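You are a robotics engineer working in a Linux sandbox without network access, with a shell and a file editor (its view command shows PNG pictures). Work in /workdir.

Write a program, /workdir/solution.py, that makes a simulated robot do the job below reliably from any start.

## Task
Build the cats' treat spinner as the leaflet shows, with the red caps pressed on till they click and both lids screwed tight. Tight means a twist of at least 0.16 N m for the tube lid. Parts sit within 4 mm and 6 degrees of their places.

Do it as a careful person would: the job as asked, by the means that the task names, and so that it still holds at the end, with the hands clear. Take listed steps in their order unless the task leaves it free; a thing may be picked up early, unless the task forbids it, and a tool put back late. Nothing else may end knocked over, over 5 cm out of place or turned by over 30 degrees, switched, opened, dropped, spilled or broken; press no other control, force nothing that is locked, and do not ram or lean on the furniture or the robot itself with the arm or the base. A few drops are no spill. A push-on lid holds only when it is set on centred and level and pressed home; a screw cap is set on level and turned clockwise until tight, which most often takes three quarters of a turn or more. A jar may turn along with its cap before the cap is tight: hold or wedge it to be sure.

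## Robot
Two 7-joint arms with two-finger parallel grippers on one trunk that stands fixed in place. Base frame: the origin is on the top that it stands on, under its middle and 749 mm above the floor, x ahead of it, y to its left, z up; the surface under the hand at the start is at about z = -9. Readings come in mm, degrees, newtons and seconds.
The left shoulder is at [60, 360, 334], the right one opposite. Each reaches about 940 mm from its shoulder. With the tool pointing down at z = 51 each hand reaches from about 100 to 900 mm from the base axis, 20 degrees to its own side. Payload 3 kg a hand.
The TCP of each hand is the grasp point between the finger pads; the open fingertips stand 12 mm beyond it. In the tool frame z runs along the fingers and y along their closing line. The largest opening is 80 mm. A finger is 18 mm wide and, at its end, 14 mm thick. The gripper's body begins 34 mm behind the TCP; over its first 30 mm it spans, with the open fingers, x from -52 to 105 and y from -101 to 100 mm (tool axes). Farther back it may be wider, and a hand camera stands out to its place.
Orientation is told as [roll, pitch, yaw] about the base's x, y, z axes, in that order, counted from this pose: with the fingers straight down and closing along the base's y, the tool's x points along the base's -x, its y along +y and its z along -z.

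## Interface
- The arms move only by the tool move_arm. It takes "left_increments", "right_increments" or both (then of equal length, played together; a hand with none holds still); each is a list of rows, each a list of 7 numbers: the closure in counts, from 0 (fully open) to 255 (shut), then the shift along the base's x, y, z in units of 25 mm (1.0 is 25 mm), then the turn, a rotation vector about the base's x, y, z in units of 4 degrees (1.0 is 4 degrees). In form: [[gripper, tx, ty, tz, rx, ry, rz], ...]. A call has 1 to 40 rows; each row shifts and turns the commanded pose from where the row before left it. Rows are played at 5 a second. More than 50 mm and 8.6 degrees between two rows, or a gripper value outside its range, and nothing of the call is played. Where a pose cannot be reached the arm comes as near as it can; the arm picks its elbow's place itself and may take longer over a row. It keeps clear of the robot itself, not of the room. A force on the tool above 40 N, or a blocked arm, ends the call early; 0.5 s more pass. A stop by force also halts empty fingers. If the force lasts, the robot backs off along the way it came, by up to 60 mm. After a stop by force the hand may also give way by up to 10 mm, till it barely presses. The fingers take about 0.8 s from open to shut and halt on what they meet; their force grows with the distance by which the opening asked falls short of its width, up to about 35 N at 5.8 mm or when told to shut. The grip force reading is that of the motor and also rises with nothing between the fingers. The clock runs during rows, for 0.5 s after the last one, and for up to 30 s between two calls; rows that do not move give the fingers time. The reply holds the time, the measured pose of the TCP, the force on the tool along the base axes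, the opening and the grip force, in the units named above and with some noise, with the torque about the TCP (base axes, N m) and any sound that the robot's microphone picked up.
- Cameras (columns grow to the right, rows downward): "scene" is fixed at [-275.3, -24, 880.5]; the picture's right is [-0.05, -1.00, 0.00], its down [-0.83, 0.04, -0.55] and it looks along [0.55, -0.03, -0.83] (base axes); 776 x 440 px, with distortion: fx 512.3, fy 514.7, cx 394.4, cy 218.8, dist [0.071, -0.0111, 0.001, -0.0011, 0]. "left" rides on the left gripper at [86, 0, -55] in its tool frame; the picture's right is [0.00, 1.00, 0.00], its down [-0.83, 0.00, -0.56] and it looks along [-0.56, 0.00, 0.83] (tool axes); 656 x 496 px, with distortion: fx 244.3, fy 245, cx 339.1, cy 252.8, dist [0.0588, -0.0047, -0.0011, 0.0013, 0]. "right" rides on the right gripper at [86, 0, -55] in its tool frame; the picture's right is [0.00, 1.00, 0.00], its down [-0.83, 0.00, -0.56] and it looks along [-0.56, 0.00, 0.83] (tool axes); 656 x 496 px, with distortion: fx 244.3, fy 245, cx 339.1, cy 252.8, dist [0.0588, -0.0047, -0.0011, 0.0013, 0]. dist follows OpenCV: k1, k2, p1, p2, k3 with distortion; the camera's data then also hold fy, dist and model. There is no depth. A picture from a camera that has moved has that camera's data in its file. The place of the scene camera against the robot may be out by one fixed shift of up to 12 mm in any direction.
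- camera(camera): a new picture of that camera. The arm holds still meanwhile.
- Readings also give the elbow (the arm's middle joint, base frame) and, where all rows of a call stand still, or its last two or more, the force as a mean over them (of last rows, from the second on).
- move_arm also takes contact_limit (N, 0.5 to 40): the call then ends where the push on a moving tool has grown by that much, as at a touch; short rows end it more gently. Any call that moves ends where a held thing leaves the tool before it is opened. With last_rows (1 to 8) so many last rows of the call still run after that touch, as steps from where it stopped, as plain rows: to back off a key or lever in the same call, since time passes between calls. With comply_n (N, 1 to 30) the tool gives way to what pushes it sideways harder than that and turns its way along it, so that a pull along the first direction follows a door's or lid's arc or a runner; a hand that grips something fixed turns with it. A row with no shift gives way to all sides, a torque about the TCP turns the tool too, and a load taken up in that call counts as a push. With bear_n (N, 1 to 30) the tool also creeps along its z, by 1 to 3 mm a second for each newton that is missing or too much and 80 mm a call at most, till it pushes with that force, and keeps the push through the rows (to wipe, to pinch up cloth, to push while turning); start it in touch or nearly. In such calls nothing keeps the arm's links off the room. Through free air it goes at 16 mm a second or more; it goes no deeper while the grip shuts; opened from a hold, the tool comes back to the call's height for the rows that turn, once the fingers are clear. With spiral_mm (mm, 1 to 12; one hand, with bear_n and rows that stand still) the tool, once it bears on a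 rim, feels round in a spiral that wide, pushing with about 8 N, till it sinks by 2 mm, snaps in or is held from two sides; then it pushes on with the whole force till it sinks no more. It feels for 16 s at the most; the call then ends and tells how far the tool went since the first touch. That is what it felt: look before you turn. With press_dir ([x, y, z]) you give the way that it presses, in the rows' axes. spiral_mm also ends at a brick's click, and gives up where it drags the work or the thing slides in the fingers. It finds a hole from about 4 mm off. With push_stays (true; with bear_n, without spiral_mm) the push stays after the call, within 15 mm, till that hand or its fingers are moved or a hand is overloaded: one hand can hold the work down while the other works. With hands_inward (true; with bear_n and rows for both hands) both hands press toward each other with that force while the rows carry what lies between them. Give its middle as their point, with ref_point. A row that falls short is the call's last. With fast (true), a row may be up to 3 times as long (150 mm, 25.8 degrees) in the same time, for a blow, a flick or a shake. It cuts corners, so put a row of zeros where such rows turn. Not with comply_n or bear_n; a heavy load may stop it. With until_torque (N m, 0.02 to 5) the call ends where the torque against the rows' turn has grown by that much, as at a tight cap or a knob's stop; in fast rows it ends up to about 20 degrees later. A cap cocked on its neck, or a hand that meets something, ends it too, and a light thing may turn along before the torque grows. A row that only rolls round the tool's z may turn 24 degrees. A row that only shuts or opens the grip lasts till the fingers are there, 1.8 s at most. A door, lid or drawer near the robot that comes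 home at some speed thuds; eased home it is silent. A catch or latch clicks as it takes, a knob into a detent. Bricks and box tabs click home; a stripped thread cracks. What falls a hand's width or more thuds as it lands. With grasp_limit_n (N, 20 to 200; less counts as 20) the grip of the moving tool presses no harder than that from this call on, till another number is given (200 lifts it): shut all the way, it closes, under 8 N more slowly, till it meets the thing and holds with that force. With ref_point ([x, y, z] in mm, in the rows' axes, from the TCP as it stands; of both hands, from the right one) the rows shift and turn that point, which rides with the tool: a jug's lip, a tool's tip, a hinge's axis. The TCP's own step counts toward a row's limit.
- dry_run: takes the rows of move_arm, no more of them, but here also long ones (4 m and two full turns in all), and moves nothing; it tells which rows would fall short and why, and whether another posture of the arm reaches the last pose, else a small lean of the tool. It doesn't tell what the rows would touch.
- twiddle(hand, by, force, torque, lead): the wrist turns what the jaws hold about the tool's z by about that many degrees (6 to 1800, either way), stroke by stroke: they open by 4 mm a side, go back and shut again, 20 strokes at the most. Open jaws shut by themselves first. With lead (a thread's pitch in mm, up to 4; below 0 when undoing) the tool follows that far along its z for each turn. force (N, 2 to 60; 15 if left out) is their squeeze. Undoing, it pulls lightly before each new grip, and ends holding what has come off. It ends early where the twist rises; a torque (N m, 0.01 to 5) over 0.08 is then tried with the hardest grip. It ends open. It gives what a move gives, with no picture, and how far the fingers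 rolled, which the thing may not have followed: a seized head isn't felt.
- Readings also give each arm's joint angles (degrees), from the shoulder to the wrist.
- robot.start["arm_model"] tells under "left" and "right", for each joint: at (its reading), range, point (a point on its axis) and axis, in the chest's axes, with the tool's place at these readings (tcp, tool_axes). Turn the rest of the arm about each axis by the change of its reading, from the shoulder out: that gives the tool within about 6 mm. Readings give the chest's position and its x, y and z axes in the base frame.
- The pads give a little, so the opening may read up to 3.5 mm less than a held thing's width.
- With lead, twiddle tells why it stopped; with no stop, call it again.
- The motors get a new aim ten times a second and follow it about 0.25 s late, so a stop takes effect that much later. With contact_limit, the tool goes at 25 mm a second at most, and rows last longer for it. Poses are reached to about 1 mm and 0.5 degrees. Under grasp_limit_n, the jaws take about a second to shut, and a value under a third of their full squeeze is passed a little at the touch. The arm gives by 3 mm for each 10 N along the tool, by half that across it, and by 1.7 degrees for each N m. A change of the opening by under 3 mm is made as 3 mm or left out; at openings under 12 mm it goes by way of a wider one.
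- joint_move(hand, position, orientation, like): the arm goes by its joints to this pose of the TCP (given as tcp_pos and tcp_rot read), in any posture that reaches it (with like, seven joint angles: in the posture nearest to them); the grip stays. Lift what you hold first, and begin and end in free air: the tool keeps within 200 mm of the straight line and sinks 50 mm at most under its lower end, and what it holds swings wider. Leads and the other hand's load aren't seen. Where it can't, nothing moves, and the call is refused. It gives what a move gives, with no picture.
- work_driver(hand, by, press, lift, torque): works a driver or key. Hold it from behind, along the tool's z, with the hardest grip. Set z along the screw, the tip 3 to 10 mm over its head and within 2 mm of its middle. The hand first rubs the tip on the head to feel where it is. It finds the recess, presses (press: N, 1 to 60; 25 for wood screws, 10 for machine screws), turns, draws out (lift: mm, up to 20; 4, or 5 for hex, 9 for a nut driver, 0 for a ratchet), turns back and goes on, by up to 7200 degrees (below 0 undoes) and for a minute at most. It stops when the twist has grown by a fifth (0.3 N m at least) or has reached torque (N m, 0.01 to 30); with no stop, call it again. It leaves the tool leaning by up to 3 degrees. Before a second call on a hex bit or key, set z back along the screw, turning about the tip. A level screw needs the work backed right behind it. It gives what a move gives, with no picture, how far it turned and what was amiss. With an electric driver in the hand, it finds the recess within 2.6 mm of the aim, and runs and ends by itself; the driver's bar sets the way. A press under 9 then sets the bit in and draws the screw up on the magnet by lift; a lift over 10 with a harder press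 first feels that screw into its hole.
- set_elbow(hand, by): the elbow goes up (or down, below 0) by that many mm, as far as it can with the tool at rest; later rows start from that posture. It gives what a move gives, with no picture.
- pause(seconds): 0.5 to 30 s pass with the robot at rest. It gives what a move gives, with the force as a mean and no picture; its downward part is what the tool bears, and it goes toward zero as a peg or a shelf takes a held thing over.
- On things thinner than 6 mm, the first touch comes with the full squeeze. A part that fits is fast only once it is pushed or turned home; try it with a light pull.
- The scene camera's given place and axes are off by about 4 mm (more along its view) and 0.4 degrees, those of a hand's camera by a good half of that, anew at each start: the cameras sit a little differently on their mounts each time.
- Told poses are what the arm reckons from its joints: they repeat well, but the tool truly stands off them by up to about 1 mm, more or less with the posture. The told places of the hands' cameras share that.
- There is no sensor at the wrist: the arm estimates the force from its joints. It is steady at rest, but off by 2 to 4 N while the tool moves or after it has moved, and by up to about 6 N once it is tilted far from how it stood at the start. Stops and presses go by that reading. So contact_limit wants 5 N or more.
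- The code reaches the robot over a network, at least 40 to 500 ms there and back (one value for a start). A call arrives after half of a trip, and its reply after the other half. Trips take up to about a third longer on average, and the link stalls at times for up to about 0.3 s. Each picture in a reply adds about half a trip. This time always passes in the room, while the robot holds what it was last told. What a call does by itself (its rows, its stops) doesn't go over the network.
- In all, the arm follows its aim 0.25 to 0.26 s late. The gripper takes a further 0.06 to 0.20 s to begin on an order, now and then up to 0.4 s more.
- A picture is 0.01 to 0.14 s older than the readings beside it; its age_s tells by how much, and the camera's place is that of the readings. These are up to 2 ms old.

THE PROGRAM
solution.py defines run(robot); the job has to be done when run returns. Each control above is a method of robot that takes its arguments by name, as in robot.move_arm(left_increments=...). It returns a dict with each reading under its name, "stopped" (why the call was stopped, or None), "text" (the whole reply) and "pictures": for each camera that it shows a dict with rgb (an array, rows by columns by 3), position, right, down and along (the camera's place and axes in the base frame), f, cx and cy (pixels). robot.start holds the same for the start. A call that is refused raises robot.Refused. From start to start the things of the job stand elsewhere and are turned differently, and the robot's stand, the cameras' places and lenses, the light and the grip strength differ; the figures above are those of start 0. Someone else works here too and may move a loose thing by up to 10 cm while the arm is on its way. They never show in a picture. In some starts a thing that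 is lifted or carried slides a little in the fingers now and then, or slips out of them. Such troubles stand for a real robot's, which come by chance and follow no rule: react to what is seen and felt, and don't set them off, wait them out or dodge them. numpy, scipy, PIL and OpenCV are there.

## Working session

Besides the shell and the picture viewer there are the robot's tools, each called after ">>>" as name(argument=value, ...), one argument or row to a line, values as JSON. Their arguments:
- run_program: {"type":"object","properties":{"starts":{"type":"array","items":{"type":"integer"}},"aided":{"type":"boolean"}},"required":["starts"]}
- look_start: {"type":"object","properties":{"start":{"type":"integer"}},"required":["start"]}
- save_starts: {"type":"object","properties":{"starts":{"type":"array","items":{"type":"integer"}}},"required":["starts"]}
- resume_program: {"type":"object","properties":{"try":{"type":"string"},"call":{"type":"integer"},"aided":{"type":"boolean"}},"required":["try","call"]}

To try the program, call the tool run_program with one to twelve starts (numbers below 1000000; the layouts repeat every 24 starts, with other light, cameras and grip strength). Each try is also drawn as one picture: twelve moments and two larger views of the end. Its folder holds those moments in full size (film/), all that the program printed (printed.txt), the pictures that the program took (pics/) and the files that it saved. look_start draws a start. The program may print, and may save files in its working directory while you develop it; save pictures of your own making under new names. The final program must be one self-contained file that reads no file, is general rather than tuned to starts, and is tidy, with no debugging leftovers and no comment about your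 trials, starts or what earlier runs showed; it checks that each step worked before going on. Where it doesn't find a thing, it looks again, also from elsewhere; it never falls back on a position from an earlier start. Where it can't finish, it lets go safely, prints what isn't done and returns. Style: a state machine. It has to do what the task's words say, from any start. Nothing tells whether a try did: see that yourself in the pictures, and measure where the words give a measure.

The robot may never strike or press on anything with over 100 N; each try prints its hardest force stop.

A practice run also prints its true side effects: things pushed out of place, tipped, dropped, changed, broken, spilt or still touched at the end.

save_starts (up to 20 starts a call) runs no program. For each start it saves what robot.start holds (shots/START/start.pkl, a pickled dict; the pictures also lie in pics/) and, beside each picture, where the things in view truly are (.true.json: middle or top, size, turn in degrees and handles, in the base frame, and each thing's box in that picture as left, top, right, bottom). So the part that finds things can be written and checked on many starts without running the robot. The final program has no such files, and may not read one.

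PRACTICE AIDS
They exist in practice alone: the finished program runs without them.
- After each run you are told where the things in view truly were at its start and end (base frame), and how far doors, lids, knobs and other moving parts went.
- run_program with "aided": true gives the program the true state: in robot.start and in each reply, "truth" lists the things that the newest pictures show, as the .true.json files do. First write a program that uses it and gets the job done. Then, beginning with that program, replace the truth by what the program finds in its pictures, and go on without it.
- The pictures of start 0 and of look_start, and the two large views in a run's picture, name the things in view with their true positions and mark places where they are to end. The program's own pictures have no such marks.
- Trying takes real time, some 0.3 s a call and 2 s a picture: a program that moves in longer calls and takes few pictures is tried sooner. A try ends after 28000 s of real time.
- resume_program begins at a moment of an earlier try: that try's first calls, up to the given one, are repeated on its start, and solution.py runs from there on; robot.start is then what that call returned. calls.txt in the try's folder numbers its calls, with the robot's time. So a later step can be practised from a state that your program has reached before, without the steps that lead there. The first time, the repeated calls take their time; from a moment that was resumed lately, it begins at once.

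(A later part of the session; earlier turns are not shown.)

```bash
cd /workdir && cat src/80*.py; cat dev/dbg.py; cat dev/common.py; cat dev/t10.py dev/t11.py dev/t21.py
```

```text
# ---------------------------------------------------------------- the job

# Poses (position, yaw, pitch) from which the hands' cameras cover the table between them.
LOOKOUTS = {"right": [((350, -330, 430), -15, 10), ((380, -520, 430), -50, 20),
                      ((380, -150, 430), 50, 20), ((270, -110, 400), 110, 25)],
            "left": [((350, 170, 440), 35, 15), ((380, 60, 430), -30, 10), ((250, 110, 400), -110, 25)]}
MOST_SETBACKS = 6
LID_TORQUE = 0.3
LID_PITCH = 3
LID_TRAVEL = 4.8


class State(Enum):
    SURVEY = auto()
    SEARCH = auto()
    CHOOSE = auto()
    APPROACH = auto()
    GRASP = auto()
    CARRY = auto()
    LAY_DOWN = auto()
    ALIGN = auto()
    INSERT = auto()
    PRESS = auto()
    SCREW = auto()
    CHECK = auto()
    RECOVER = auto()
    FINISH = auto()
    DONE = auto()


class Job:
    """The state machine. Each state is the method of its name, which returns the next state."""

    def __init__(self, robot):
        self.hands, self.bench = Hands(robot), Bench()
        self.eyes = Eyes(self.hands, self.bench)
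        self.side, self.move, self.held = "right", None, None
        self.setbacks, self.tries = [], 0
        self.aim, self.failures = None, []
        self.random = np.random.default_rng(0)

    def run(self):
        state = State.SURVEY
        while state is not State.DONE:
            state = self.step(state)

    def step(self, state):
        try:
            return getattr(self, state.name.lower())()
        except Setback as setback:
            self.setbacks.append(str(setback))
            if self.aim is not None:
                self.failures.append((20 if isinstance(setback, OutOfReach) else 1, self.side, self.aim))
            return State.RECOVER if len(self.setbacks) < MOST_SETBACKS else State.FINISH

    # ---- helpers

    def tool(self):
        return self.hands.tool(self.side)

    def goal(self):
        """Where the part of the present move is to go."""
        move = self.move
        if move.seat is None:
            return move.goal
        return self.bench.board.pose @ SEATS[move.part.kind][move.seat] @ move.goal

    def tool_over_goal(self, height=0):
        return shift(height * Z) @ self.goal() @ inv(self.held)

    def height_over_goal(self):
        return (place_of(self.tool() @ self.held) - place_of(self.goal()))[2]

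    def room(self, side, *without, floor=0, load=None):
        other = OTHER[side]
        other_balls = self.hands.arms[other].balls(self.hands.posture(other))[0][0]
        return Room(self.hands.arms[side], self.bench.obstacles(*without, floor=floor), other_balls,
                    self.hands.opening(side), load)

    def travel(self, side, postures):
        """Goes to the first of these postures to which there is a clear way."""
        load = load_balls(self.move.part.kind, self.held) if self.held is not None else None
        room = self.room(side, floor=TRAVEL_HEIGHT, load=load)
        for posture in list(postures) * 2:
            way = room.way(self.hands.posture(side), posture, self.random)
            if way is None:
                continue
            try:
                if not all(self.hands.swing(side, leg) for leg in way[1:]):
                    raise Setback(f"the {side} arm was stopped on its way")
                return
            except OutOfReach:
                room.WAY_GAP += 8
        raise OutOfReach(f"the {side} arm finds no way")

    def park(self, side):
        if np.abs(self.hands.posture(side) - PARKED[side]).max() > 15:
            self.travel(side, [PARKED[side]])

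    def use(self, side):
        self.park(OTHER[side])
        self.side = side

    def postures_along(self, *tools, without=()):
        self.aim = tools[-1]
        postures, costs = self.room(self.side, *without).postures_along(list(tools))
        return postures[np.argsort(costs + norm(postures - self.hands.posture(self.side), axis=1) / 200)[:4]]

    def go(self, *tools, **options):
        if not self.hands.move(self.side, *tools, **options):
            raise Setback(f"a move ended early: {self.hands.reading['stopped']}")
        if self.hands.fell_short() and not near(self.tool(), tools[-1], 4, 3):
            raise OutOfReach("a move fell short")

    def holds(self):
        return self.held is not None and abs(self.hands.opening(self.side) - self.move.pick.width) < 6

    def check_hold(self):
        if not self.holds():
            raise Setback(f"the {self.move.part.kind} is not held")

    def measure(self):
        """Takes a picture to see how the part sits in the hand, and where the board is."""
        kind, bench = self.move.part.kind, self.bench
        view = self.eyes.look(self.side)
        self.check_hold()
        fit = seek_edges([view], SHAPES[kind], self.tool() @ self.held, self.tool(), (4, 0.3, 4, 0.5, 6, 0.5))
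        if fit.agreement < 0.4:
            raise Setback(f"the {kind} does not sit in the hand as it should")
        self.held = inv(self.tool()) @ fit.pose
        view.blank_out(placed(fit.pose, SHAPES[kind].solids))
        if self.move.seat is not None and not bench.track_board(view, place_of(self.goal())):
            raise Setback("the board is not where it was")

    # ---- states

    def survey(self):
        hands, bench, views = self.hands, self.bench, []
        for side in SIDES:
            x, _, z = place_of(hands.tool(side))
            if z < 400 and bench.wall is None:
                hands.move_by(side, (np.clip(430 - x, -120, 0), 0, 420 - z))
        for side, lookouts in LOOKOUTS.items():
            self.use(side)
            hands.grip(side, 80)
            shots = []
            for lookout in lookouts:
                postures = self.postures_along(tool_at(*lookout))
                if len(postures):
                    self.travel(side, postures)
                    shots.append(self.eyes.shoot(side))
            if side not in self.eyes.corrections:
                self.eyes.calibrate(side, shots)
            views += [self.eyes.view(side, *shot) for shot in shots]
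        bench.find(views, bench.missing())
        bench.wall = bench.wall or TopView(views, bench.table, *WHOLE_TABLE, 6).wall()
        if bench.missing() or bench.wall is None:
            raise Setback("not everything was found")
        return State.CHOOSE

    def search(self):
        for part in self.bench.loose():
            part.pose = None
        return State.SURVEY

    def choose(self):
        if self.bench.missing():
            return State.SEARCH
        kind = next((kind for kind in SEATS if self.bench.open_seats(kind)), None)
        if kind is None:
            return State.FINISH
        self.move, self.tries = Planner(self.bench, self.hands.arms, self.failures).best_move(kind), 0
        if self.move is None:
            raise Setback(f"no {kind} can be reached")
        return State.APPROACH

    def approach(self):
        move, part = self.move, self.move.part
        planned = part.pose @ move.pick.tool
        self.use(move.pick.side)
        self.hands.grip(self.side, move.pick.opening)
        self.travel(self.side, self.postures_along(*way_down(planned, move.pick.lift), without=[part]))
        for height in (LIFT, 40):
            if height < LIFT:
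                self.go(shift(height * Z) @ part.pose @ move.pick.tool, step=15)
            self.bench.track_loose(self.eyes.look(self.side), part)
            if part.pose is None or not near(part.pose @ move.pick.tool, planned, 8, 8):
                self.go(shift(move.pick.lift) @ planned)
                return State.CHOOSE
        return State.GRASP

    def grasp(self):
        part = self.move.part
        tool = part.pose @ self.move.pick.tool
        self.hands.move(self.side, shift(30 * Z) @ tool, tool, step=5, contact_limit=10)
        if not near(self.tool(), tool, 2.5, 2):
            raise Setback(f"the fingers met something beside the {part.kind}")
        self.hands.grip(self.side, 0)
        self.held, part.pose = inv(self.tool()) @ part.pose, None
        self.check_hold()
        self.go(*way_down(tool, self.move.pick.lift)[1::-1], step=15)
        self.check_hold()
        return State.CARRY

    def carry(self):
        if self.move.seat is None:
            tools = way_down(self.tool_over_goal(), LIFT * Z)
        else:
            tools = way_in(self.move.part.kind, self.goal(), inv(self.held), self.bench.board.pose)
        self.travel(self.side, self.postures_along(*tools))
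        self.measure()
        return State.LAY_DOWN if self.move.seat is None else State.ALIGN

    def lay_down(self):
        self.go(self.tool_over_goal(12), step=15)
        self.hands.move(self.side, self.tool_over_goal(-0.5), step=2, contact_limit=7)
        self.let_go()
        self.go(shift(LIFT * Z) @ self.tool())
        return State.CHOOSE

    def let_go(self):
        self.move.part.pose, self.held = self.tool() @ self.held, None
        self.hands.grip(self.side, self.move.pick.width + 12)

    def align(self):
        height = ENTRY[self.move.part.kind] + 7
        self.hands.move(self.side, self.tool_over_goal(self.height_over_goal()))
        for _ in range(3):
            self.go(self.tool_over_goal(height), step=5, contact_limit=9)
            self.measure()
            if near(self.tool(), self.tool_over_goal(height), 1.5, 1):
                break
        return State.INSERT

    def insert(self):
        hands, kind = self.hands, self.move.part.kind
        self.go(self.tool_over_goal(ENTRY[kind] + 3), step=2)
        hands.move(self.side, self.tool_over_goal(ENTRY[kind] + 1), self.tool_over_goal(-1), step=2, contact_limit=7)
        if self.height_over_goal() > 4:
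            self.check_hold()
            hands.move(self.side, rest=10, bear_n=10, spiral_mm=3, press_dir=[0, 0, -1])
        self.check_hold()
        if self.height_over_goal() > 4:
            self.tries += 1
            if self.tries > 2:
                raise Setback(f"the {kind} does not go in")
            return State.ALIGN
        if kind == "cap":
            return State.PRESS
        self.let_go()
        return State.SCREW if kind == "lid" else State.CHECK

    def press(self):
        hands = self.hands
        for depth in (5, 3, 2, 1):
            hands.move_by(self.side, -depth * Z, step=1)
            if hands.heard("snap"):
                break
        else:
            raise Setback("the cap does not click")
        self.let_go()
        return State.CHECK

    def stroke(self, by, torque):
        """Turns the lid with the fingers between the caps; tells how far it went and whether it is tight."""
        hands = self.hands
        middle = nearest_in_turn(screwing_poses(self.goal(), self.bench.board.pose), self.tool())
        self.go(middle @ turn(-by / 2 * Z))
        hands.call("twiddle", hand=self.side, by=by, force=30, torque=torque, lead=LID_PITCH)
        stopped = hands.reading["stopped"]
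        if stopped and "rose" not in stopped:
            raise Setback(f"the lid cannot be turned: {stopped}")
        return hands.reading["fingers rolled"], bool(stopped)

    def screw(self):
        for _ in range(30):
            if self.stroke(STROKE, LID_TORQUE)[1]:
                rolled, tight = self.stroke(STROKE, 1.2 * LID_TORQUE)
                if tight and rolled < 35:
                    return State.CHECK
        raise Setback("the lid does not get tight")

    def check(self):
        part, goal = self.move.part, self.goal()
        self.go(shift(60 * Z) @ self.tool(), step=15)
        if part.kind == "lid":
            goal = goal @ shift(-LID_TRAVEL * Z)
        view = self.eyes.look(self.side)
        fit = max((seek_edges([view], SHAPES[part.kind], goal @ turn(angle * Z), goal, (2, 2, 3, 2, 1, 8),
                              self.bench.solids(part)) for angle in range(0, 120 if part.kind == "lid" else 1, 15)),
                  key=lambda fit: fit.agreement)
        self.checked = fit
        self.bench.fit(part, self.move.seat, fit.pose if part.kind == "lid" else goal)
        self.go(shift(40 * Z) @ self.tool())
        return State.CHOOSE

    def recover(self):
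        if self.holds() or self.setbacks.count("not everything was found") > 0:
            return State.FINISH
        self.held = None
        if self.hands.opening(self.side) > 5:
            self.hands.grip(self.side, min(self.hands.opening(self.side) + 6, 80))
        self.hands.move_by(self.side, np.clip(250 - place_of(self.tool())[2], 10, 130) * Z, step=15)
        return State.SEARCH

    def finish(self):
        for side in SIDES:
            try:
                self.park(side)
            except Setback:
                pass
        return State.DONE


def run(robot):
    Job(robot).run()


import pickle,time
def log(*a): print(*a,file=open('log.txt','a'))
KIND={'spinner board':'board','slotted upright':'upright','treat tube':'tube','end cap':'cap','tube lid':'lid'}
class Dbg(Job):
    def __init__(s,robot):
        np.set_printoptions(precision=1,suppress=True,linewidth=190)
        Job.__init__(s,robot); s.n=0; s.truth=[]; H=s.hands; call=H.call; cam=robot.camera; s.quiet=True
        def c(control,**k):
            s.n+=1
            try: r=call(control,**k)
            except Setback as e: log('    #%d REFUSED'%s.n,k,[H.posture(x) for x in SIDES],e); raise
            R=H.reading; STATES['call',s.n]=(control,k,{a:b for a,b in R.items() if a not in('pictures','text')})
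            ex=[l[:130] for l in R['text'].splitlines() if not l.startswith(('left_','right_','chest','time','truth')) and 'allow' not in l]
            if ex or 'contact_limit' in k or 'bear_n' in k: log('    #%d'%s.n,control,place_of(H.tool(s.side)),'F',np.array(R[s.side+'_wrist_force']),'o',H.opening(s.side),'h %.1f'%s.height_over_goal() if s.held is not None else '',ex)
            return r
        def camera(**k):
            s.n+=1; r=cam(**k); s.truth=r.get('truth',[]); c=k['camera']; STATES['look',s.n]=(c,H.tool(c),H.opening(c),s.truth,s.held); return r
        H.call=c; robot.camera=camera
        tl=s.bench.track_loose
        def track_loose(v,p):
            was={q:q.pose for q in s.bench.loose()}; tl(v,p)
            log('    #%d loose'%s.n,p.kind,'LOST' if p.pose is None else (place_of(p.pose)-place_of(was[p]),round(float(turn_of(p.pose@inv(was[p]))[2]),1)),s.err(p.kind,p.pose),[(q.kind,None if q.pose is None else place_of(q.pose)) for q in was if q is not p and q.pose is not was[q]])
        s.bench.track_loose=track_loose
    def err(s,kind,pose):
        c=[t for t in s.truth if KIND.get(t['name'])==kind]
        if pose is None or not c: return ''
        p=place_of(pose)+(16.5*Z if kind=='board' else 0); t=min(c,key=lambda t:norm(t['centre']-p)); return 'err%s tilt%s'%(p-t['centre'],t['tilt'])
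    def measure(s):
        h,b=s.held,s.bench.board.pose
        try: return Job.measure(s)
        finally:
            if s.held is not None and s.bench.board.pose is not None:
                D=s.held@inv(h); log('    #%d held'%s.n,place_of(D),turn_of(D),'ag',['%.2f/%d'%f[1:] for f in FITS[-2:]],s.err(s.move.part.kind,s.tool()@s.held),'board',place_of(s.bench.board.pose)-place_of(b),s.err('board',s.bench.board.pose))
    def step(s,state):
        t=time.time(); n=len(s.setbacks)
        s.dump(state)
        new=Job.step(s,state); m=s.move; x=''
        if state is State.CHOOSE and new is State.APPROACH: x='%s %s seat %s cost %.1f slant %d open %d at %s'%(m.part.kind,m.pick.side,m.seat,m.cost,round(angle_between(m.pick.tool[:3,2],-Z)),m.pick.opening,place_of(m.part.pose))+('' if m.seat is not None else ' to %s'%place_of(m.goal))
        if state is State.CHECK and len(s.setbacks)==n: f=FITS[-1] if not hasattr(s,'checked') else s.checked; D=inv(s.goal())@f.pose; x='%.2f/%d %s %s %s'%(f.agreement,f.count,place_of(D),turn_of(D),s.err(m.part.kind,s.goal()))
        if state is State.SURVEY: x='%.1f %s'%(s.bench.table,s.bench.wall)
        if x or len(s.setbacks)>n or state not in(State.APPROACH,State.GRASP,State.CARRY,State.ALIGN,State.INSERT): log('#%d'%s.n,'%.0fs'%s.hands.reading['time'],state.name,'(%.0f)'%(time.time()-t),x,*['SETBACK '+a for a in s.setbacks[n:]])
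        return new
    def dump(s,state):
        B=s.bench; m=s.move
        STATES[s.n]=dict(state=state.name,things=[dict(t.__dict__) for t in B.things],table=B.table,wall=B.wall,cor=dict(s.eyes.corrections),side=s.side,held=s.held,closure=dict(s.hands.closure),move=None if m is None else tuple(m._replace(part=B.things.index(m.part),pick=tuple(m.pick))),q={k:s.hands.posture(k) for k in SIDES})
        pickle.dump(STATES,open('states.pkl','wb'))
STATES={};FITS=[];_seek=seek_edges
def seek_edges(*a,**k): f=_seek(*a,**k); FITS.append(f); return f
RESUME=None
def run(robot):
    j=Dbg(robot)
    if RESUME is None: j.run(); j.dump(State.DONE); return
    import base64; j.n,S=pickle.loads(base64.b64decode(RESUME)); B=j.bench
    for t,d in zip(B.things,S['things']): t.__dict__.update(d)
    B.table,B.wall,j.eyes.corrections,j.side,j.held,j.hands.closure=[S[k] for k in('table','wall','cor','side','held','closure')]
    if S['move']: m=Move(*S['move']); j.move=m._replace(part=B.things[m.part],pick=Pick(*m.pick))
    state=State[S['state']]
    while state is not State.DONE and j.n<STOP: state=j.step(state)
    j.dump(state)
from sol import *
import pickle,glob,time,json,sys
from lay import truth
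from cam import tile
np.set_printoptions(precision=2,suppress=True,linewidth=170)
def load(i):
    d=pickle.load(open(sorted(glob.glob(f'/workdir/runs/0*_start{i}/data.pkl'))[0],'rb'))
    s=pickle.load(open(f'/workdir/shots/{i}/start.pkl','rb'))
    return s,d,truth(i)
def tableof(T): return np.mean([t['centre'][2]-(16 if 'upr' in t['name'] else t['size'][2])/2 for t in T]+[t['foot_top_z'][0] for t in T])
def mk(p,tool,op,table,C=np.eye(4)):
    v=View(p);v.pose=v.pose@C
    if tool is not None:
        v.blank_out(placed(tool,hand_in_view(op)))
    v.balance(grid((100,-560),(560,300),8,table).reshape(-1,3)); return v
def draw(v,items,k=3,pad=25):
    P=[v.project(v.edges_seen(o,p,ot)[0]) for o,p,ot in items]; A=np.vstack(P)
    x0,y0=np.maximum(A.min(0)-pad,0).astype(int);x1,y1=(A.max(0)+pad).astype(int)
    im=np.clip(v.rgb[y0:y1,x0:x1,::-1],0,255).astype(np.uint8); k=min(k,600/max(im.shape))
    im=cv2.resize(im,None,fx=k,fy=k,interpolation=cv2.INTER_CUBIC)
    for Q,c in zip(P,[(0,255,0),(255,255,0),(255,0,255)]*5):
        for q in Q: cv2.circle(im,tuple((((q-[x0,y0]+.5)*k-.5)*16).astype(int).tolist()),12,c,-1,cv2.LINE_AA,4)
    return im
KIND={'spinner board':'board','slotted upright':'upright','treat tube':'tube','end cap':'cap','tube lid':'lid'}
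def tpose(t,tz):
    k=KIND.get(t['name'],'leaflet'); h={'board':0,'upright':8,'tube':47.5,'cap':8.5,'lid':8,'leaflet':0}[k]
    P=shift([*t['centre'][:2],tz+h])@turn(t['yaw']*Z)
    return k,(P@turn(90*Y) if k=='upright' else P)
def picf(f):
    j=json.load(open(f[:-4]+'.json')); j['rgb']=cv2.imread(f)[...,::-1]; return j
def rect(v,F,w,h,k,grid=0):
    a,b=np.meshgrid(np.arange(-w*k,w*k+1)/k,np.arange(-h*k,h*k+1)/k)
    P=apply(F,np.stack([a.ravel(),b.ravel(),0*a.ravel()],1)).reshape(a.shape+(3,))
    im=cv2.remap(v.rgb,v.project(P).astype(np.float32),None,cv2.INTER_CUBIC).clip(0,255).astype(np.uint8)[...,::-1].copy()
    if grid: im[((a%grid==0)&(np.round(b*k)%3==0))|((b%grid==0)&(np.round(a*k)%3==0))]=(0,255,0); im[(a==0)|(b==0)]=(255,255,0)
    return im
def survey(i,tags=('survey',)):
    cal=pickle.load(open('/workdir/dev/cal.pkl','rb'));s,d,T=load(i);tz=tableof(T);vs=[]
    for tag,sd,p,t,o in d:
        if tag in tags and sd!='scene': v=mk(p,t,o,tz,cal[i,sd]); vs.append(v)
    return vs,[tpose(t,tz) for t in T],tz
def state(run,n):
    S=pickle.load(open(f'/workdir/runs/{run}/states.pkl','rb')); S=S[max(k for k in S if isinstance(k,int) and k<=n)]
    B=Bench()
    for t,d in zip(B.things,S['things']): t.__dict__.update(d)
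    B.table,B.wall=S['table'],S['wall']; return B,S
def picof(run,n):
    r='/workdir/runs/'+run
    calls=[int(l.split()[0]) for l in open(r+'/calls.txt') if l.split()[-1]=='camera']
    pics=[p for p in sorted(glob.glob(r+'/pics/*.png'),key=lambda p:int(p.split('/')[-1].split('_')[0])) if '/000_' not in p]
    return dict(zip(calls[::-1],pics[::-1]))[n]
def arms(i):
    s=pickle.load(open(f'/workdir/shots/{i%24}/start.pkl','rb')); return {k:Arm(k,s) for k in SIDES}
from common import *
for i in map(int,sys.argv[1:]):
    vs,P,tz=survey(i);t0=time.time();B=Bench()
    B.find(vs,B.things); B.wall=TopView(vs,B.table,*WHOLE_TABLE,6).wall();out=[]
    for t in B.things:
        if t.pose is None: out.append(t.kind+' MISSING');continue
        k=t.kind;p=t.pose@shift(97*Y*(k=='leaflet'))
        q=min([q for kk,q in P if kk==k],key=lambda q:norm(place_of(q)-place_of(p))); e=norm((place_of(q)-place_of(p))[:2]); m={'upright':360,'lid':120}.get(k,180)
        out.append(k[0]+'(%.1f %d)'%(e,(turn_of(p@inv(q))[2]+m/2)%m-m/2))
    print(i,'T %.1f'%(B.table-tz),*out,'t %.0f'%(time.time()-t0))
    pickle.dump(B,open(f'bench{i}.pkl','wb'))
from common import *
for i in map(int,sys.argv[1:]):
    B=pickle.load(open(f'bench{i}.pkl','rb')); s=pickle.load(open(f'/workdir/shots/{i}/start.pkl','rb')); arms={k:Arm(k,s) for k in SIDES}; out=[];t0=time.time()
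    for n in range(18):
        kind=next((k for k in SEATS if B.open_seats(k)),None)
        if kind is None: break
        m=Planner(B,arms).best_move(kind)
        if m is None: out.append(kind+' NONE');break
        out.append('%s%s%s:%.1f/%d'%(kind[0],m.pick.side[0].upper(),'>' if m.seat is None else m.seat,m.cost,round(angle_between(m.pick.tool[:3,2],-Z))))
        if m.seat is None: m.part.pose=m.goal
        else: B.fit(m.part,m.seat,B.board.pose@SEATS[kind][m.seat]@m.goal)
    print(i,*out,'t%.0f'%(time.time()-t0),flush=True)
from common import *
B=pickle.load(open('bench15.pkl','rb')); A=arms(15)
for kind in('upright','tube'):
    for k,p in enumerate([p for p in B.parts if p.kind==kind]): B.fit(p,k,B.board.pose@SEATS[kind][k])
P=Planner(B,A); p=B.parts[5]
for g in any_grasps('cap',p.pose):
    T=p.pose@g.tool; R=P.room('right',B.obstacles(p),g.width+7); h=[round(R.hand_gap(shift(z*Z)@T)) for z in(0,20,40)]
    if h[0]>-6: print(T[:3,2],T[:3,0],h,[round(R.tip_gap(shift(z*Z)@T)) for z in(0,40,80)],[round(P.room(s,B.obstacles(p),30).arm_gap(A[s].postures_for(T)).max()) if len(A[s].postures_for(T)) else 0 for s in SIDES])
def measures(v,o,P,ot=()):
    p,a=v.edges_seen(o,P,ot)
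    if len(p)<20: return None
    n=v.normals(p,a);px=v.project(p);off=np.arange(-8,8.1,.5);s,b=v.edge_strength(px,n,off); t,_=v.edge_strength(px,n[:,::-1]*(1,-1),np.array([-1,0,1.]))
    k=14+s[:,14:19].argmax(1);r=np.arange(len(p));pk=s[r,k];isp=(pk>=s[r,k-1])&(pk>=s[r,k+1]);base=isp&(pk/b[r,k]>.029); noise=np.percentile(s,35)
    return [base.mean(),(base&(pk>2*t.mean(1))).mean(),(base&(pk>2.5*noise)).mean(),(base&(pk>2*t.mean(1))&(pk>2*noise)).mean()]
R={};rng=np.random.default_rng(0)
for i in (0,3,7,9,11,14,17,20,22):
    vs,P,tz=survey(i)
    for k,p in P:
        if k=='leaflet':continue
        v=min([v for v in vs if v.shows(place_of(p)[None])[0]],key=lambda v:norm(place_of(v.pose)-place_of(p)))
        for tag,q in(('T',p),('F',shift(place_of(p)+[*rng.normal(0,14,2),0])@turn(50*Z)@shift(-place_of(p))@p@turn(90*X*(k in('tube','lid'))))):
            f=max((seek_edges([v],SHAPES[k],q@turn(r),shift(place_of(q)),(6,6,.5,.01,.01,9)) for r in {'lid':[a*Z for a in range(0,120,15)],'upright':[0*X,180*X]}.get(k,[0*X])),key=lambda f:f.agreement); m=measures(v,SHAPES[k],f.pose)
            if m: R.setdefault((k,tag),[]).append([f.agreement]+m)
for k in sorted(R): print(k,np.percentile(R[k],3 if k[1]=='T' else 97,axis=0),np.median(R[k],0))
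```

```bash
cd /workdir; cat dev/build.sh; cat src/10*.py src/20*.py; ls dev | head -100; cat dev/L dev/C dev/P dev/R dev/ed.py
```

```text
#!/bin/bash
# build.sh [extra files]: dev/sol.py = clean program, solution.py = program + extras
cd /workdir; cat src/[0-9]*.py > dev/sol.py; cat dev/sol.py "$@" > solution.py
"""Builds the cats' treat spinner: three uprights, two tubes, three caps, two lids.

Lengths are in mm, angles in degrees, poses are 4 x 4 matrices in the base frame.
"""
import itertools
from collections import namedtuple
from enum import Enum, auto

import cv2
import numpy as np
from numpy.linalg import inv, norm
from scipy.sparse.csgraph import dijkstra
from scipy.spatial.transform import Rotation

# ---------------------------------------------------------------- geometry

X, Y, Z = np.eye(3)

# A box, or a cylinder along its z; half holds the half sizes.
Solid = namedtuple("Solid", "pose half round")


def first(entry):
    return entry[0]


def shift(offset):
    pose = np.eye(4)
    pose[:3, 3] = offset
    return pose


def turn(rotation_vector):
    pose = np.eye(4)
    pose[:3, :3] = cv2.Rodrigues(np.radians(np.asarray(rotation_vector, float)))[0]
    return pose


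def turn_of(pose):
    return Rotation.from_matrix(pose[..., :3, :3]).as_rotvec(degrees=True)


def place_of(pose):
    return pose[..., :3, 3]


def yaw_of(pose):
    return np.degrees(np.arctan2(pose[1, 0], pose[0, 0]))


def angle_between(a, b):
    return np.degrees(np.arctan2(norm(np.cross(a, b)), np.dot(a, b)))


def near(a, b, distance, angle):
    return norm(place_of(a) - place_of(b)) < distance and norm(turn_of(inv(a) @ b)) < angle


def nearest_in_turn(poses, pose):
    return min(poses, key=lambda other: norm(turn_of(inv(other) @ pose)))


def apply(pose, points):
    """Points (n, 3) carried by one pose or by a stack of poses."""
    return points @ np.swapaxes(pose[..., :3, :3], -1, -2) + pose[..., None, :3, 3]


def steps_between(a, b):
    """Poses on the straight way from a up to, but without, b."""
    offset, rotation = place_of(b) - place_of(a), turn_of(inv(a) @ b)
    count = int(max(norm(offset) / 35, norm(rotation) / 15)) + 1
    return [shift(offset * n / count) @ a @ turn(rotation * n / count) for n in range(count)]


def box(centre, size):
    return Solid(shift(centre), np.array(size) / 2, False)


def cylinder(centre, diameter, length, rotation=(0, 0, 0)):
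    return Solid(shift(centre) @ turn(rotation), np.array([diameter, diameter, length]) / 2, True)


def placed(pose, solids):
    return [solid._replace(pose=pose @ solid.pose) for solid in solids]


def corners(solid):
    if solid.round:
        around = np.radians(np.arange(0, 360, 30))
        unit = [(np.cos(a), np.sin(a), z) for a in around for z in (-1, 1)]
    else:
        unit = list(itertools.product((-1, 1), repeat=3))
    return apply(solid.pose, np.array(unit) * solid.half)


def distance_to(solids, points):
    """Signed distance from each point to the nearest of the solids."""
    flat = points.reshape(-1, 3).T
    nearest = np.full(flat.shape[1], 1e4)
    for solid in solids:
        x, y, z = np.abs(solid.pose[:3, :3].T @ (flat - solid.pose[:3, 3:]))
        if solid.round:
            x, y = np.sqrt(x * x + y * y) - solid.half[0], -1e4
        else:
            x, y = x - solid.half[0], y - solid.half[1]
        z = z - solid.half[2]
        outside = np.sqrt(np.maximum(x, 0) ** 2 + np.maximum(y, 0) ** 2 + np.maximum(z, 0) ** 2)
        inside = np.minimum(np.maximum(np.maximum(x, y), z), 0)
        nearest = np.minimum(nearest, outside + inside)
    return nearest.reshape(points.shape[:-1])


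def hidden_by(solids, points, eye):
    """Which points have one of the solids between them and the eye."""
    hidden = np.zeros(len(points), bool)
    for solid in solids:
        to_solid = inv(solid.pose)
        start = apply(to_solid, points)
        ray = apply(to_solid, eye[None]) - start + 1e-9
        half = solid.half - 0.15
        one, other = (-half - start) / ray, (half - start) / ray
        enter, leave = np.minimum(one, other), np.maximum(one, other)
        if solid.round:
            a = np.sum(ray[:, :2] ** 2, 1)
            b = np.sum(ray[:, :2] * start[:, :2], 1)
            c = np.sum(start[:, :2] ** 2, 1) - half[0] ** 2
            root = np.sqrt(np.maximum(b * b - a * c, 0))
            enter[:, 0], leave[:, 0] = (-b - root) / a, (-b + root) / a
        hidden |= np.maximum(enter.max(1), 0) < np.minimum(leave.min(1), 1)
    return hidden


# ---------------------------------------------------------------- the parts

# Points on a shape's edges, each with its direction and the two faces that meet there.
# A smooth edge shows only where it is the outline.
Edges = namedtuple("Edges", "points along face_a face_b smooth")

# A part's frame is at its middle, with the axes that it has in the finished spinner:
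# x along the board and z up. The frames of board and leaflet lie on the table.
Shape = namedtuple("Shape", "solids edges")

MORTISE_PITCH = 78
BOARD_TOP = 27
MORTISE_FLOOR = 7
UPRIGHT_TOP = 142
TUBE_TOP = 153


def line_edge(start, end, face_a, face_b, smooth=False):
    start, end = np.array(start, float), np.array(end, float)
    length = norm(end - start)
    along = (end - start) / length
    return [(start + along * at, along, face_a, face_b, smooth)
            for at in np.linspace(1.5, length - 1.5, int(2.2 * np.sqrt(length)))]


def ring_edge(centre, radius, flat_face, outward=1):
    """A level circle between a flat face and a wall (outward 0: a painted circle)."""
    radials = [turn(a * Z)[:3, 0] for a in np.linspace(0, 360, int(12 * np.sqrt(radius)), endpoint=False)]
    return [(np.add(centre, radius * r), np.cross(Z, r), flat_face, outward * r if outward else flat_face, False)
            for r in radials]


def solid_edges(solid):
    half, found = solid.half, []
    if solid.round:
        found = ring_edge(half * Z, half[0], Z) + ring_edge(-half * Z, half[0], -Z)
        for angle in range(0, 360, 6):
            before, radial, after = (turn((angle + d) * Z)[:3, 0] for d in (-3, 0, 3))
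            found += line_edge(half * (radial - Z), half * (radial + Z), before, after, True)
    else:
        for along, a, b in ((X, Y, Z), (Y, Z, X), (Z, X, Y)):
            for face_a, face_b in itertools.product((a, -a), (b, -b)):
                middle = face_a + face_b
                found += line_edge(half * (middle - along), half * (middle + along), face_a, face_b)
    axes = solid.pose[:3, :3]
    return [(axes @ p + place_of(solid.pose), axes @ t, axes @ a, axes @ b, s) for p, t, a, b, s in found]


def bundle(edge_points):
    return Edges(*map(np.array, zip(*edge_points)))


def shape(solids, more_edges=()):
    """A shape from its solids, without the seams where they join."""
    found = [edge for solid in solids for edge in solid_edges(solid)]
    edges = bundle(found)
    sharp = ~edges.smooth[:, None]
    free = np.minimum(distance_to(solids, edges.points + 0.6 * edges.face_a - 0.3 * edges.face_b * sharp),
                      distance_to(solids, edges.points + 0.6 * edges.face_b - 0.3 * edges.face_a * sharp)) > 0
    return Shape(solids, bundle(list(itertools.compress(found, free)) + list(more_edges)))


def joined(posed_shapes):
    """One shape from several, each given with its pose."""
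    solids, edges = [], []
    for pose, (own_solids, (points, *directions, smooth)) in posed_shapes:
        solids += placed(pose, own_solids)
        edges.append((apply(pose, points), *(vectors @ pose[:3, :3].T for vectors in directions), smooth))
    return Shape(solids, Edges(*map(np.concatenate, zip(*edges))))


def mortise_rims():
    half = np.array([8.4, 20.4, 0])
    for index, (across, along) in itertools.product((-1, 0, 1), ((X, Y), (-X, Y), (Y, X), (-Y, X))):
        middle = (index * MORTISE_PITCH, 0, BOARD_TOP) + half * across
        yield from line_edge(middle - half * along, middle + half * along, Z, Z)


def finger_edges():
    """The lines that the hand's camera sees on its wide open fingers, in the tool frame."""
    strokes = [[(8.75, 40, 9.3), (8.75, 49.35, 9.3), (8.75, 49.35, -5.7)],
               [(8.75, 48.5, -5.7), (-8.75, 48.5, -5.7), (-8.75, 40, -5.7)],
               [(8.75, 54.5, 9.3), (8.75, 54.5, -5.7)],
               [(8.75, 56, -6.2), (8.75, 67, -21.8), (8.75, 67, -31)],
               [(8.75, 52.7, -23), (8.75, 52.7, -31)]]
    for stroke, side in itertools.product(strokes, (-1, 1)):
        points = np.array(stroke) * (1, side, 1)
        for start, end in zip(points, points[1:]):
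            yield from line_edge(start, end, X, X)


FINGERS = Shape([], bundle(finger_edges()))
LID_DOTS = np.array([12.7 * turn(angle * Z)[:3, 0] + 8 * Z for angle in (0, 120, 240)])
LID_DOT_RADIUS = 6

LEAFLET_SHEET = Solid(turn(63 * X) @ shift(148 * Y), np.array([210, 148, 1]), False)

SHAPES = {
    "leaflet": shape([LEAFLET_SHEET]),
    "board": shape([box((0, 0, BOARD_TOP / 2), (249.2, 149.2, BOARD_TOP))]
                   + [box((0, y, BOARD_TOP + 2.8), (245.4, 7.4, 5.6)) for y in (-69, 69)], mortise_rims()),
    "upright": shape([box((0, 0, -13.9), (15.6, 39.4, 106.8))]
                     + [box((0, y, 53.4), (15.6, 14.8, 27.8)) for y in (-12.3, 12.3)]),
    "tube": shape([cylinder((0, 0, -6.6), 44, 81.8), cylinder((0, 0, 40.9), 39.4, 13.2)]
                  + [cylinder((side * x, 0, 12.5), diameter, length, 90 * Y) for side in (-1, 1)
                     for x, diameter, length in ((26, 13, 10), (34.5, 8, 7))],
                  ring_edge(47.5 * Z, 18, Z, -1)),
    "cap": shape([box((0, 0, 0), (22.2, 46.2, 16.6))]),
    "lid": Shape([cylinder((0, 0, 0), 47.4, 16), cylinder((0, 0, -6), 51.6, 4)],
                 bundle(ring_edge(8 * Z, 23.7, Z) + ring_edge(-8 * Z, 25.9, -Z)
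                        + [edge for dot in LID_DOTS for edge in ring_edge(dot, LID_DOT_RADIUS, Z, 0)])),
}


def detail(kind, region):
    solids, edges = SHAPES[kind]
    return Shape(solids, Edges(*(column[distance_to(region, edges.points) < 0] for column in edges)))


DETAILS = {"tube": detail("tube", [box((x, 0, 12), (20, 30, 30)) for x in (-33, 33)]),
           "upright": detail("upright", [box((0, 0, 50), (30, 11, 32))])}


C
L
P
R
a.png
ba.pkl
ba2.pkl
bench0.pkl
bench1.pkl
bench10.pkl
bench11.pkl
bench12.pkl
bench13.pkl
bench14.pkl
bench15.pkl
bench16.pkl
bench17.pkl
bench18.pkl
bench19.pkl
bench2.pkl
bench20.pkl
bench21.pkl
bench22.pkl
bench23.pkl
bench3.pkl
bench4.pkl
bench5.pkl
bench6.pkl
bench7.pkl
bench8.pkl
bench9.pkl
build.sh
cal.pkl
cam.py
collect.py
collect2.py
common.py
dbg.py
ed.py
lay.png
lay.py
m.py
m0.png
m1.png
mont.py
o1
o1.txt
o2
o2.txt
p1.txt
p2.txt
sol.py
t.py
t10.py
t11.py
t12.py
t13.py
t14.py
t15.py
t16.py
t17.py
t18.py
t19.py
t2.py
t20.py
t21.py
t22.py
t3.py
t4.py
t5.py
t6.py
t7.py
t8.py
t9.py
x1.py
x2.py
x3.py
xlib.py
#!/bin/bash
# L run_start : compact log
sed -e 's/"\(left\|right\) joints allow[^"]*",\? \?//g' /workdir/runs/$1/log.txt | sed -e 's/array(//g; s/  */ /g; s/\[ /[/g; s/move_arm/mv/; s/ \[\]$//; s/stopped in row [0-9]* ([a-z]* hand): //; s/the force on the tool changed.*/touch/; s/the [a-z]* tool went since the first touch/went/; s/it sank and bears.*/sank/'
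#!/usr/bin/env python
# C run calls...
import sys,pickle,numpy as np
np.set_printoptions(precision=1,suppress=True,linewidth=200)
S=pickle.load(open(f'/workdir/runs/{sys.argv[1]}/states.pkl','rb'))
for n in map(int,sys.argv[2:]):
    if ('call',n) not in S: continue
    c,k,R=S['call',n]; s=k.get('hand') or ('left' if 'left_increments' in k else 'right')
    a={x:(np.sum(v,0)[1:]*[25,25,25,4,4,4] if 'incr' in x else np.array(v)) for x,v in k.items() if x not in('hand','orientation')}
    print(n,c,s,*a.values(),'->',R[s+'_tcp_pos'],R[s+'_joint angles'],R[s+'_opening'],{x:v for x,v in R.items() if v and not x.startswith(('left_','right_','chest','truth','time')) and 'allow' not in x})
#!/usr/bin/env python
# P run cols scale calls... : montage of the pictures of these camera calls
import sys,glob,subprocess
r='/workdir/runs/'+sys.argv[1]
calls=[l.split()[0] for l in open(r+'/calls.txt') if l.split()[-1]=='camera']
pics=[p for p in sorted(glob.glob(r+'/pics/*.png')) if '/000_' not in p]
m=dict(zip(calls[::-1],pics[::-1]))
subprocess.run(['python','/workdir/dev/mont.py',*sys.argv[2:4],*[m[c.split(':')[0]]+''.join(':'+x for x in c.split(':')[1:]) for c in sys.argv[4:]]])
#!/usr/bin/env python
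# R run call [stop]: logging build that resumes from the last state boundary <= call
import sys,pickle,base64,os
S=pickle.load(open(f'/workdir/runs/{sys.argv[1]}/states.pkl','rb')); n=max(k for k in S if isinstance(k,int) and k<=int(sys.argv[2]))
if len(sys.argv)>4: S[n]['state']=sys.argv[4]
open('/workdir/dev/res.py','w').write('\nRESUME=%r\nSTOP=%s\n'%(base64.b64encode(pickle.dumps((n,S[n]))),(sys.argv[3:] or [99999])[0]))
os.system('/workdir/dev/build.sh dev/dbg.py dev/res.py'); print('resume at',n,S[n]['state'])
import glob
def rep(n,a,b):
    p=glob.glob(f'/workdir/src/{n}*.py')[0] if isinstance(n,int) else '/workdir/'+n; s=open(p).read()
    assert s.count(a)==1,(n,s.count(a),a[:70]); open(p,'w').write(s.replace(a,b))
def between(n,a,z,b):
    p=glob.glob(f'/workdir/src/{n}*.py')[0] if isinstance(n,int) else '/workdir/'+n; s=open(p).read()
    assert s.count(a)==1,(n,s.count(a),a[:70]); i=s.index(a); j=s.index(z,i+len(a)) if z else len(s); open(p,'w').write(s[:i]+b+s[j:])
```

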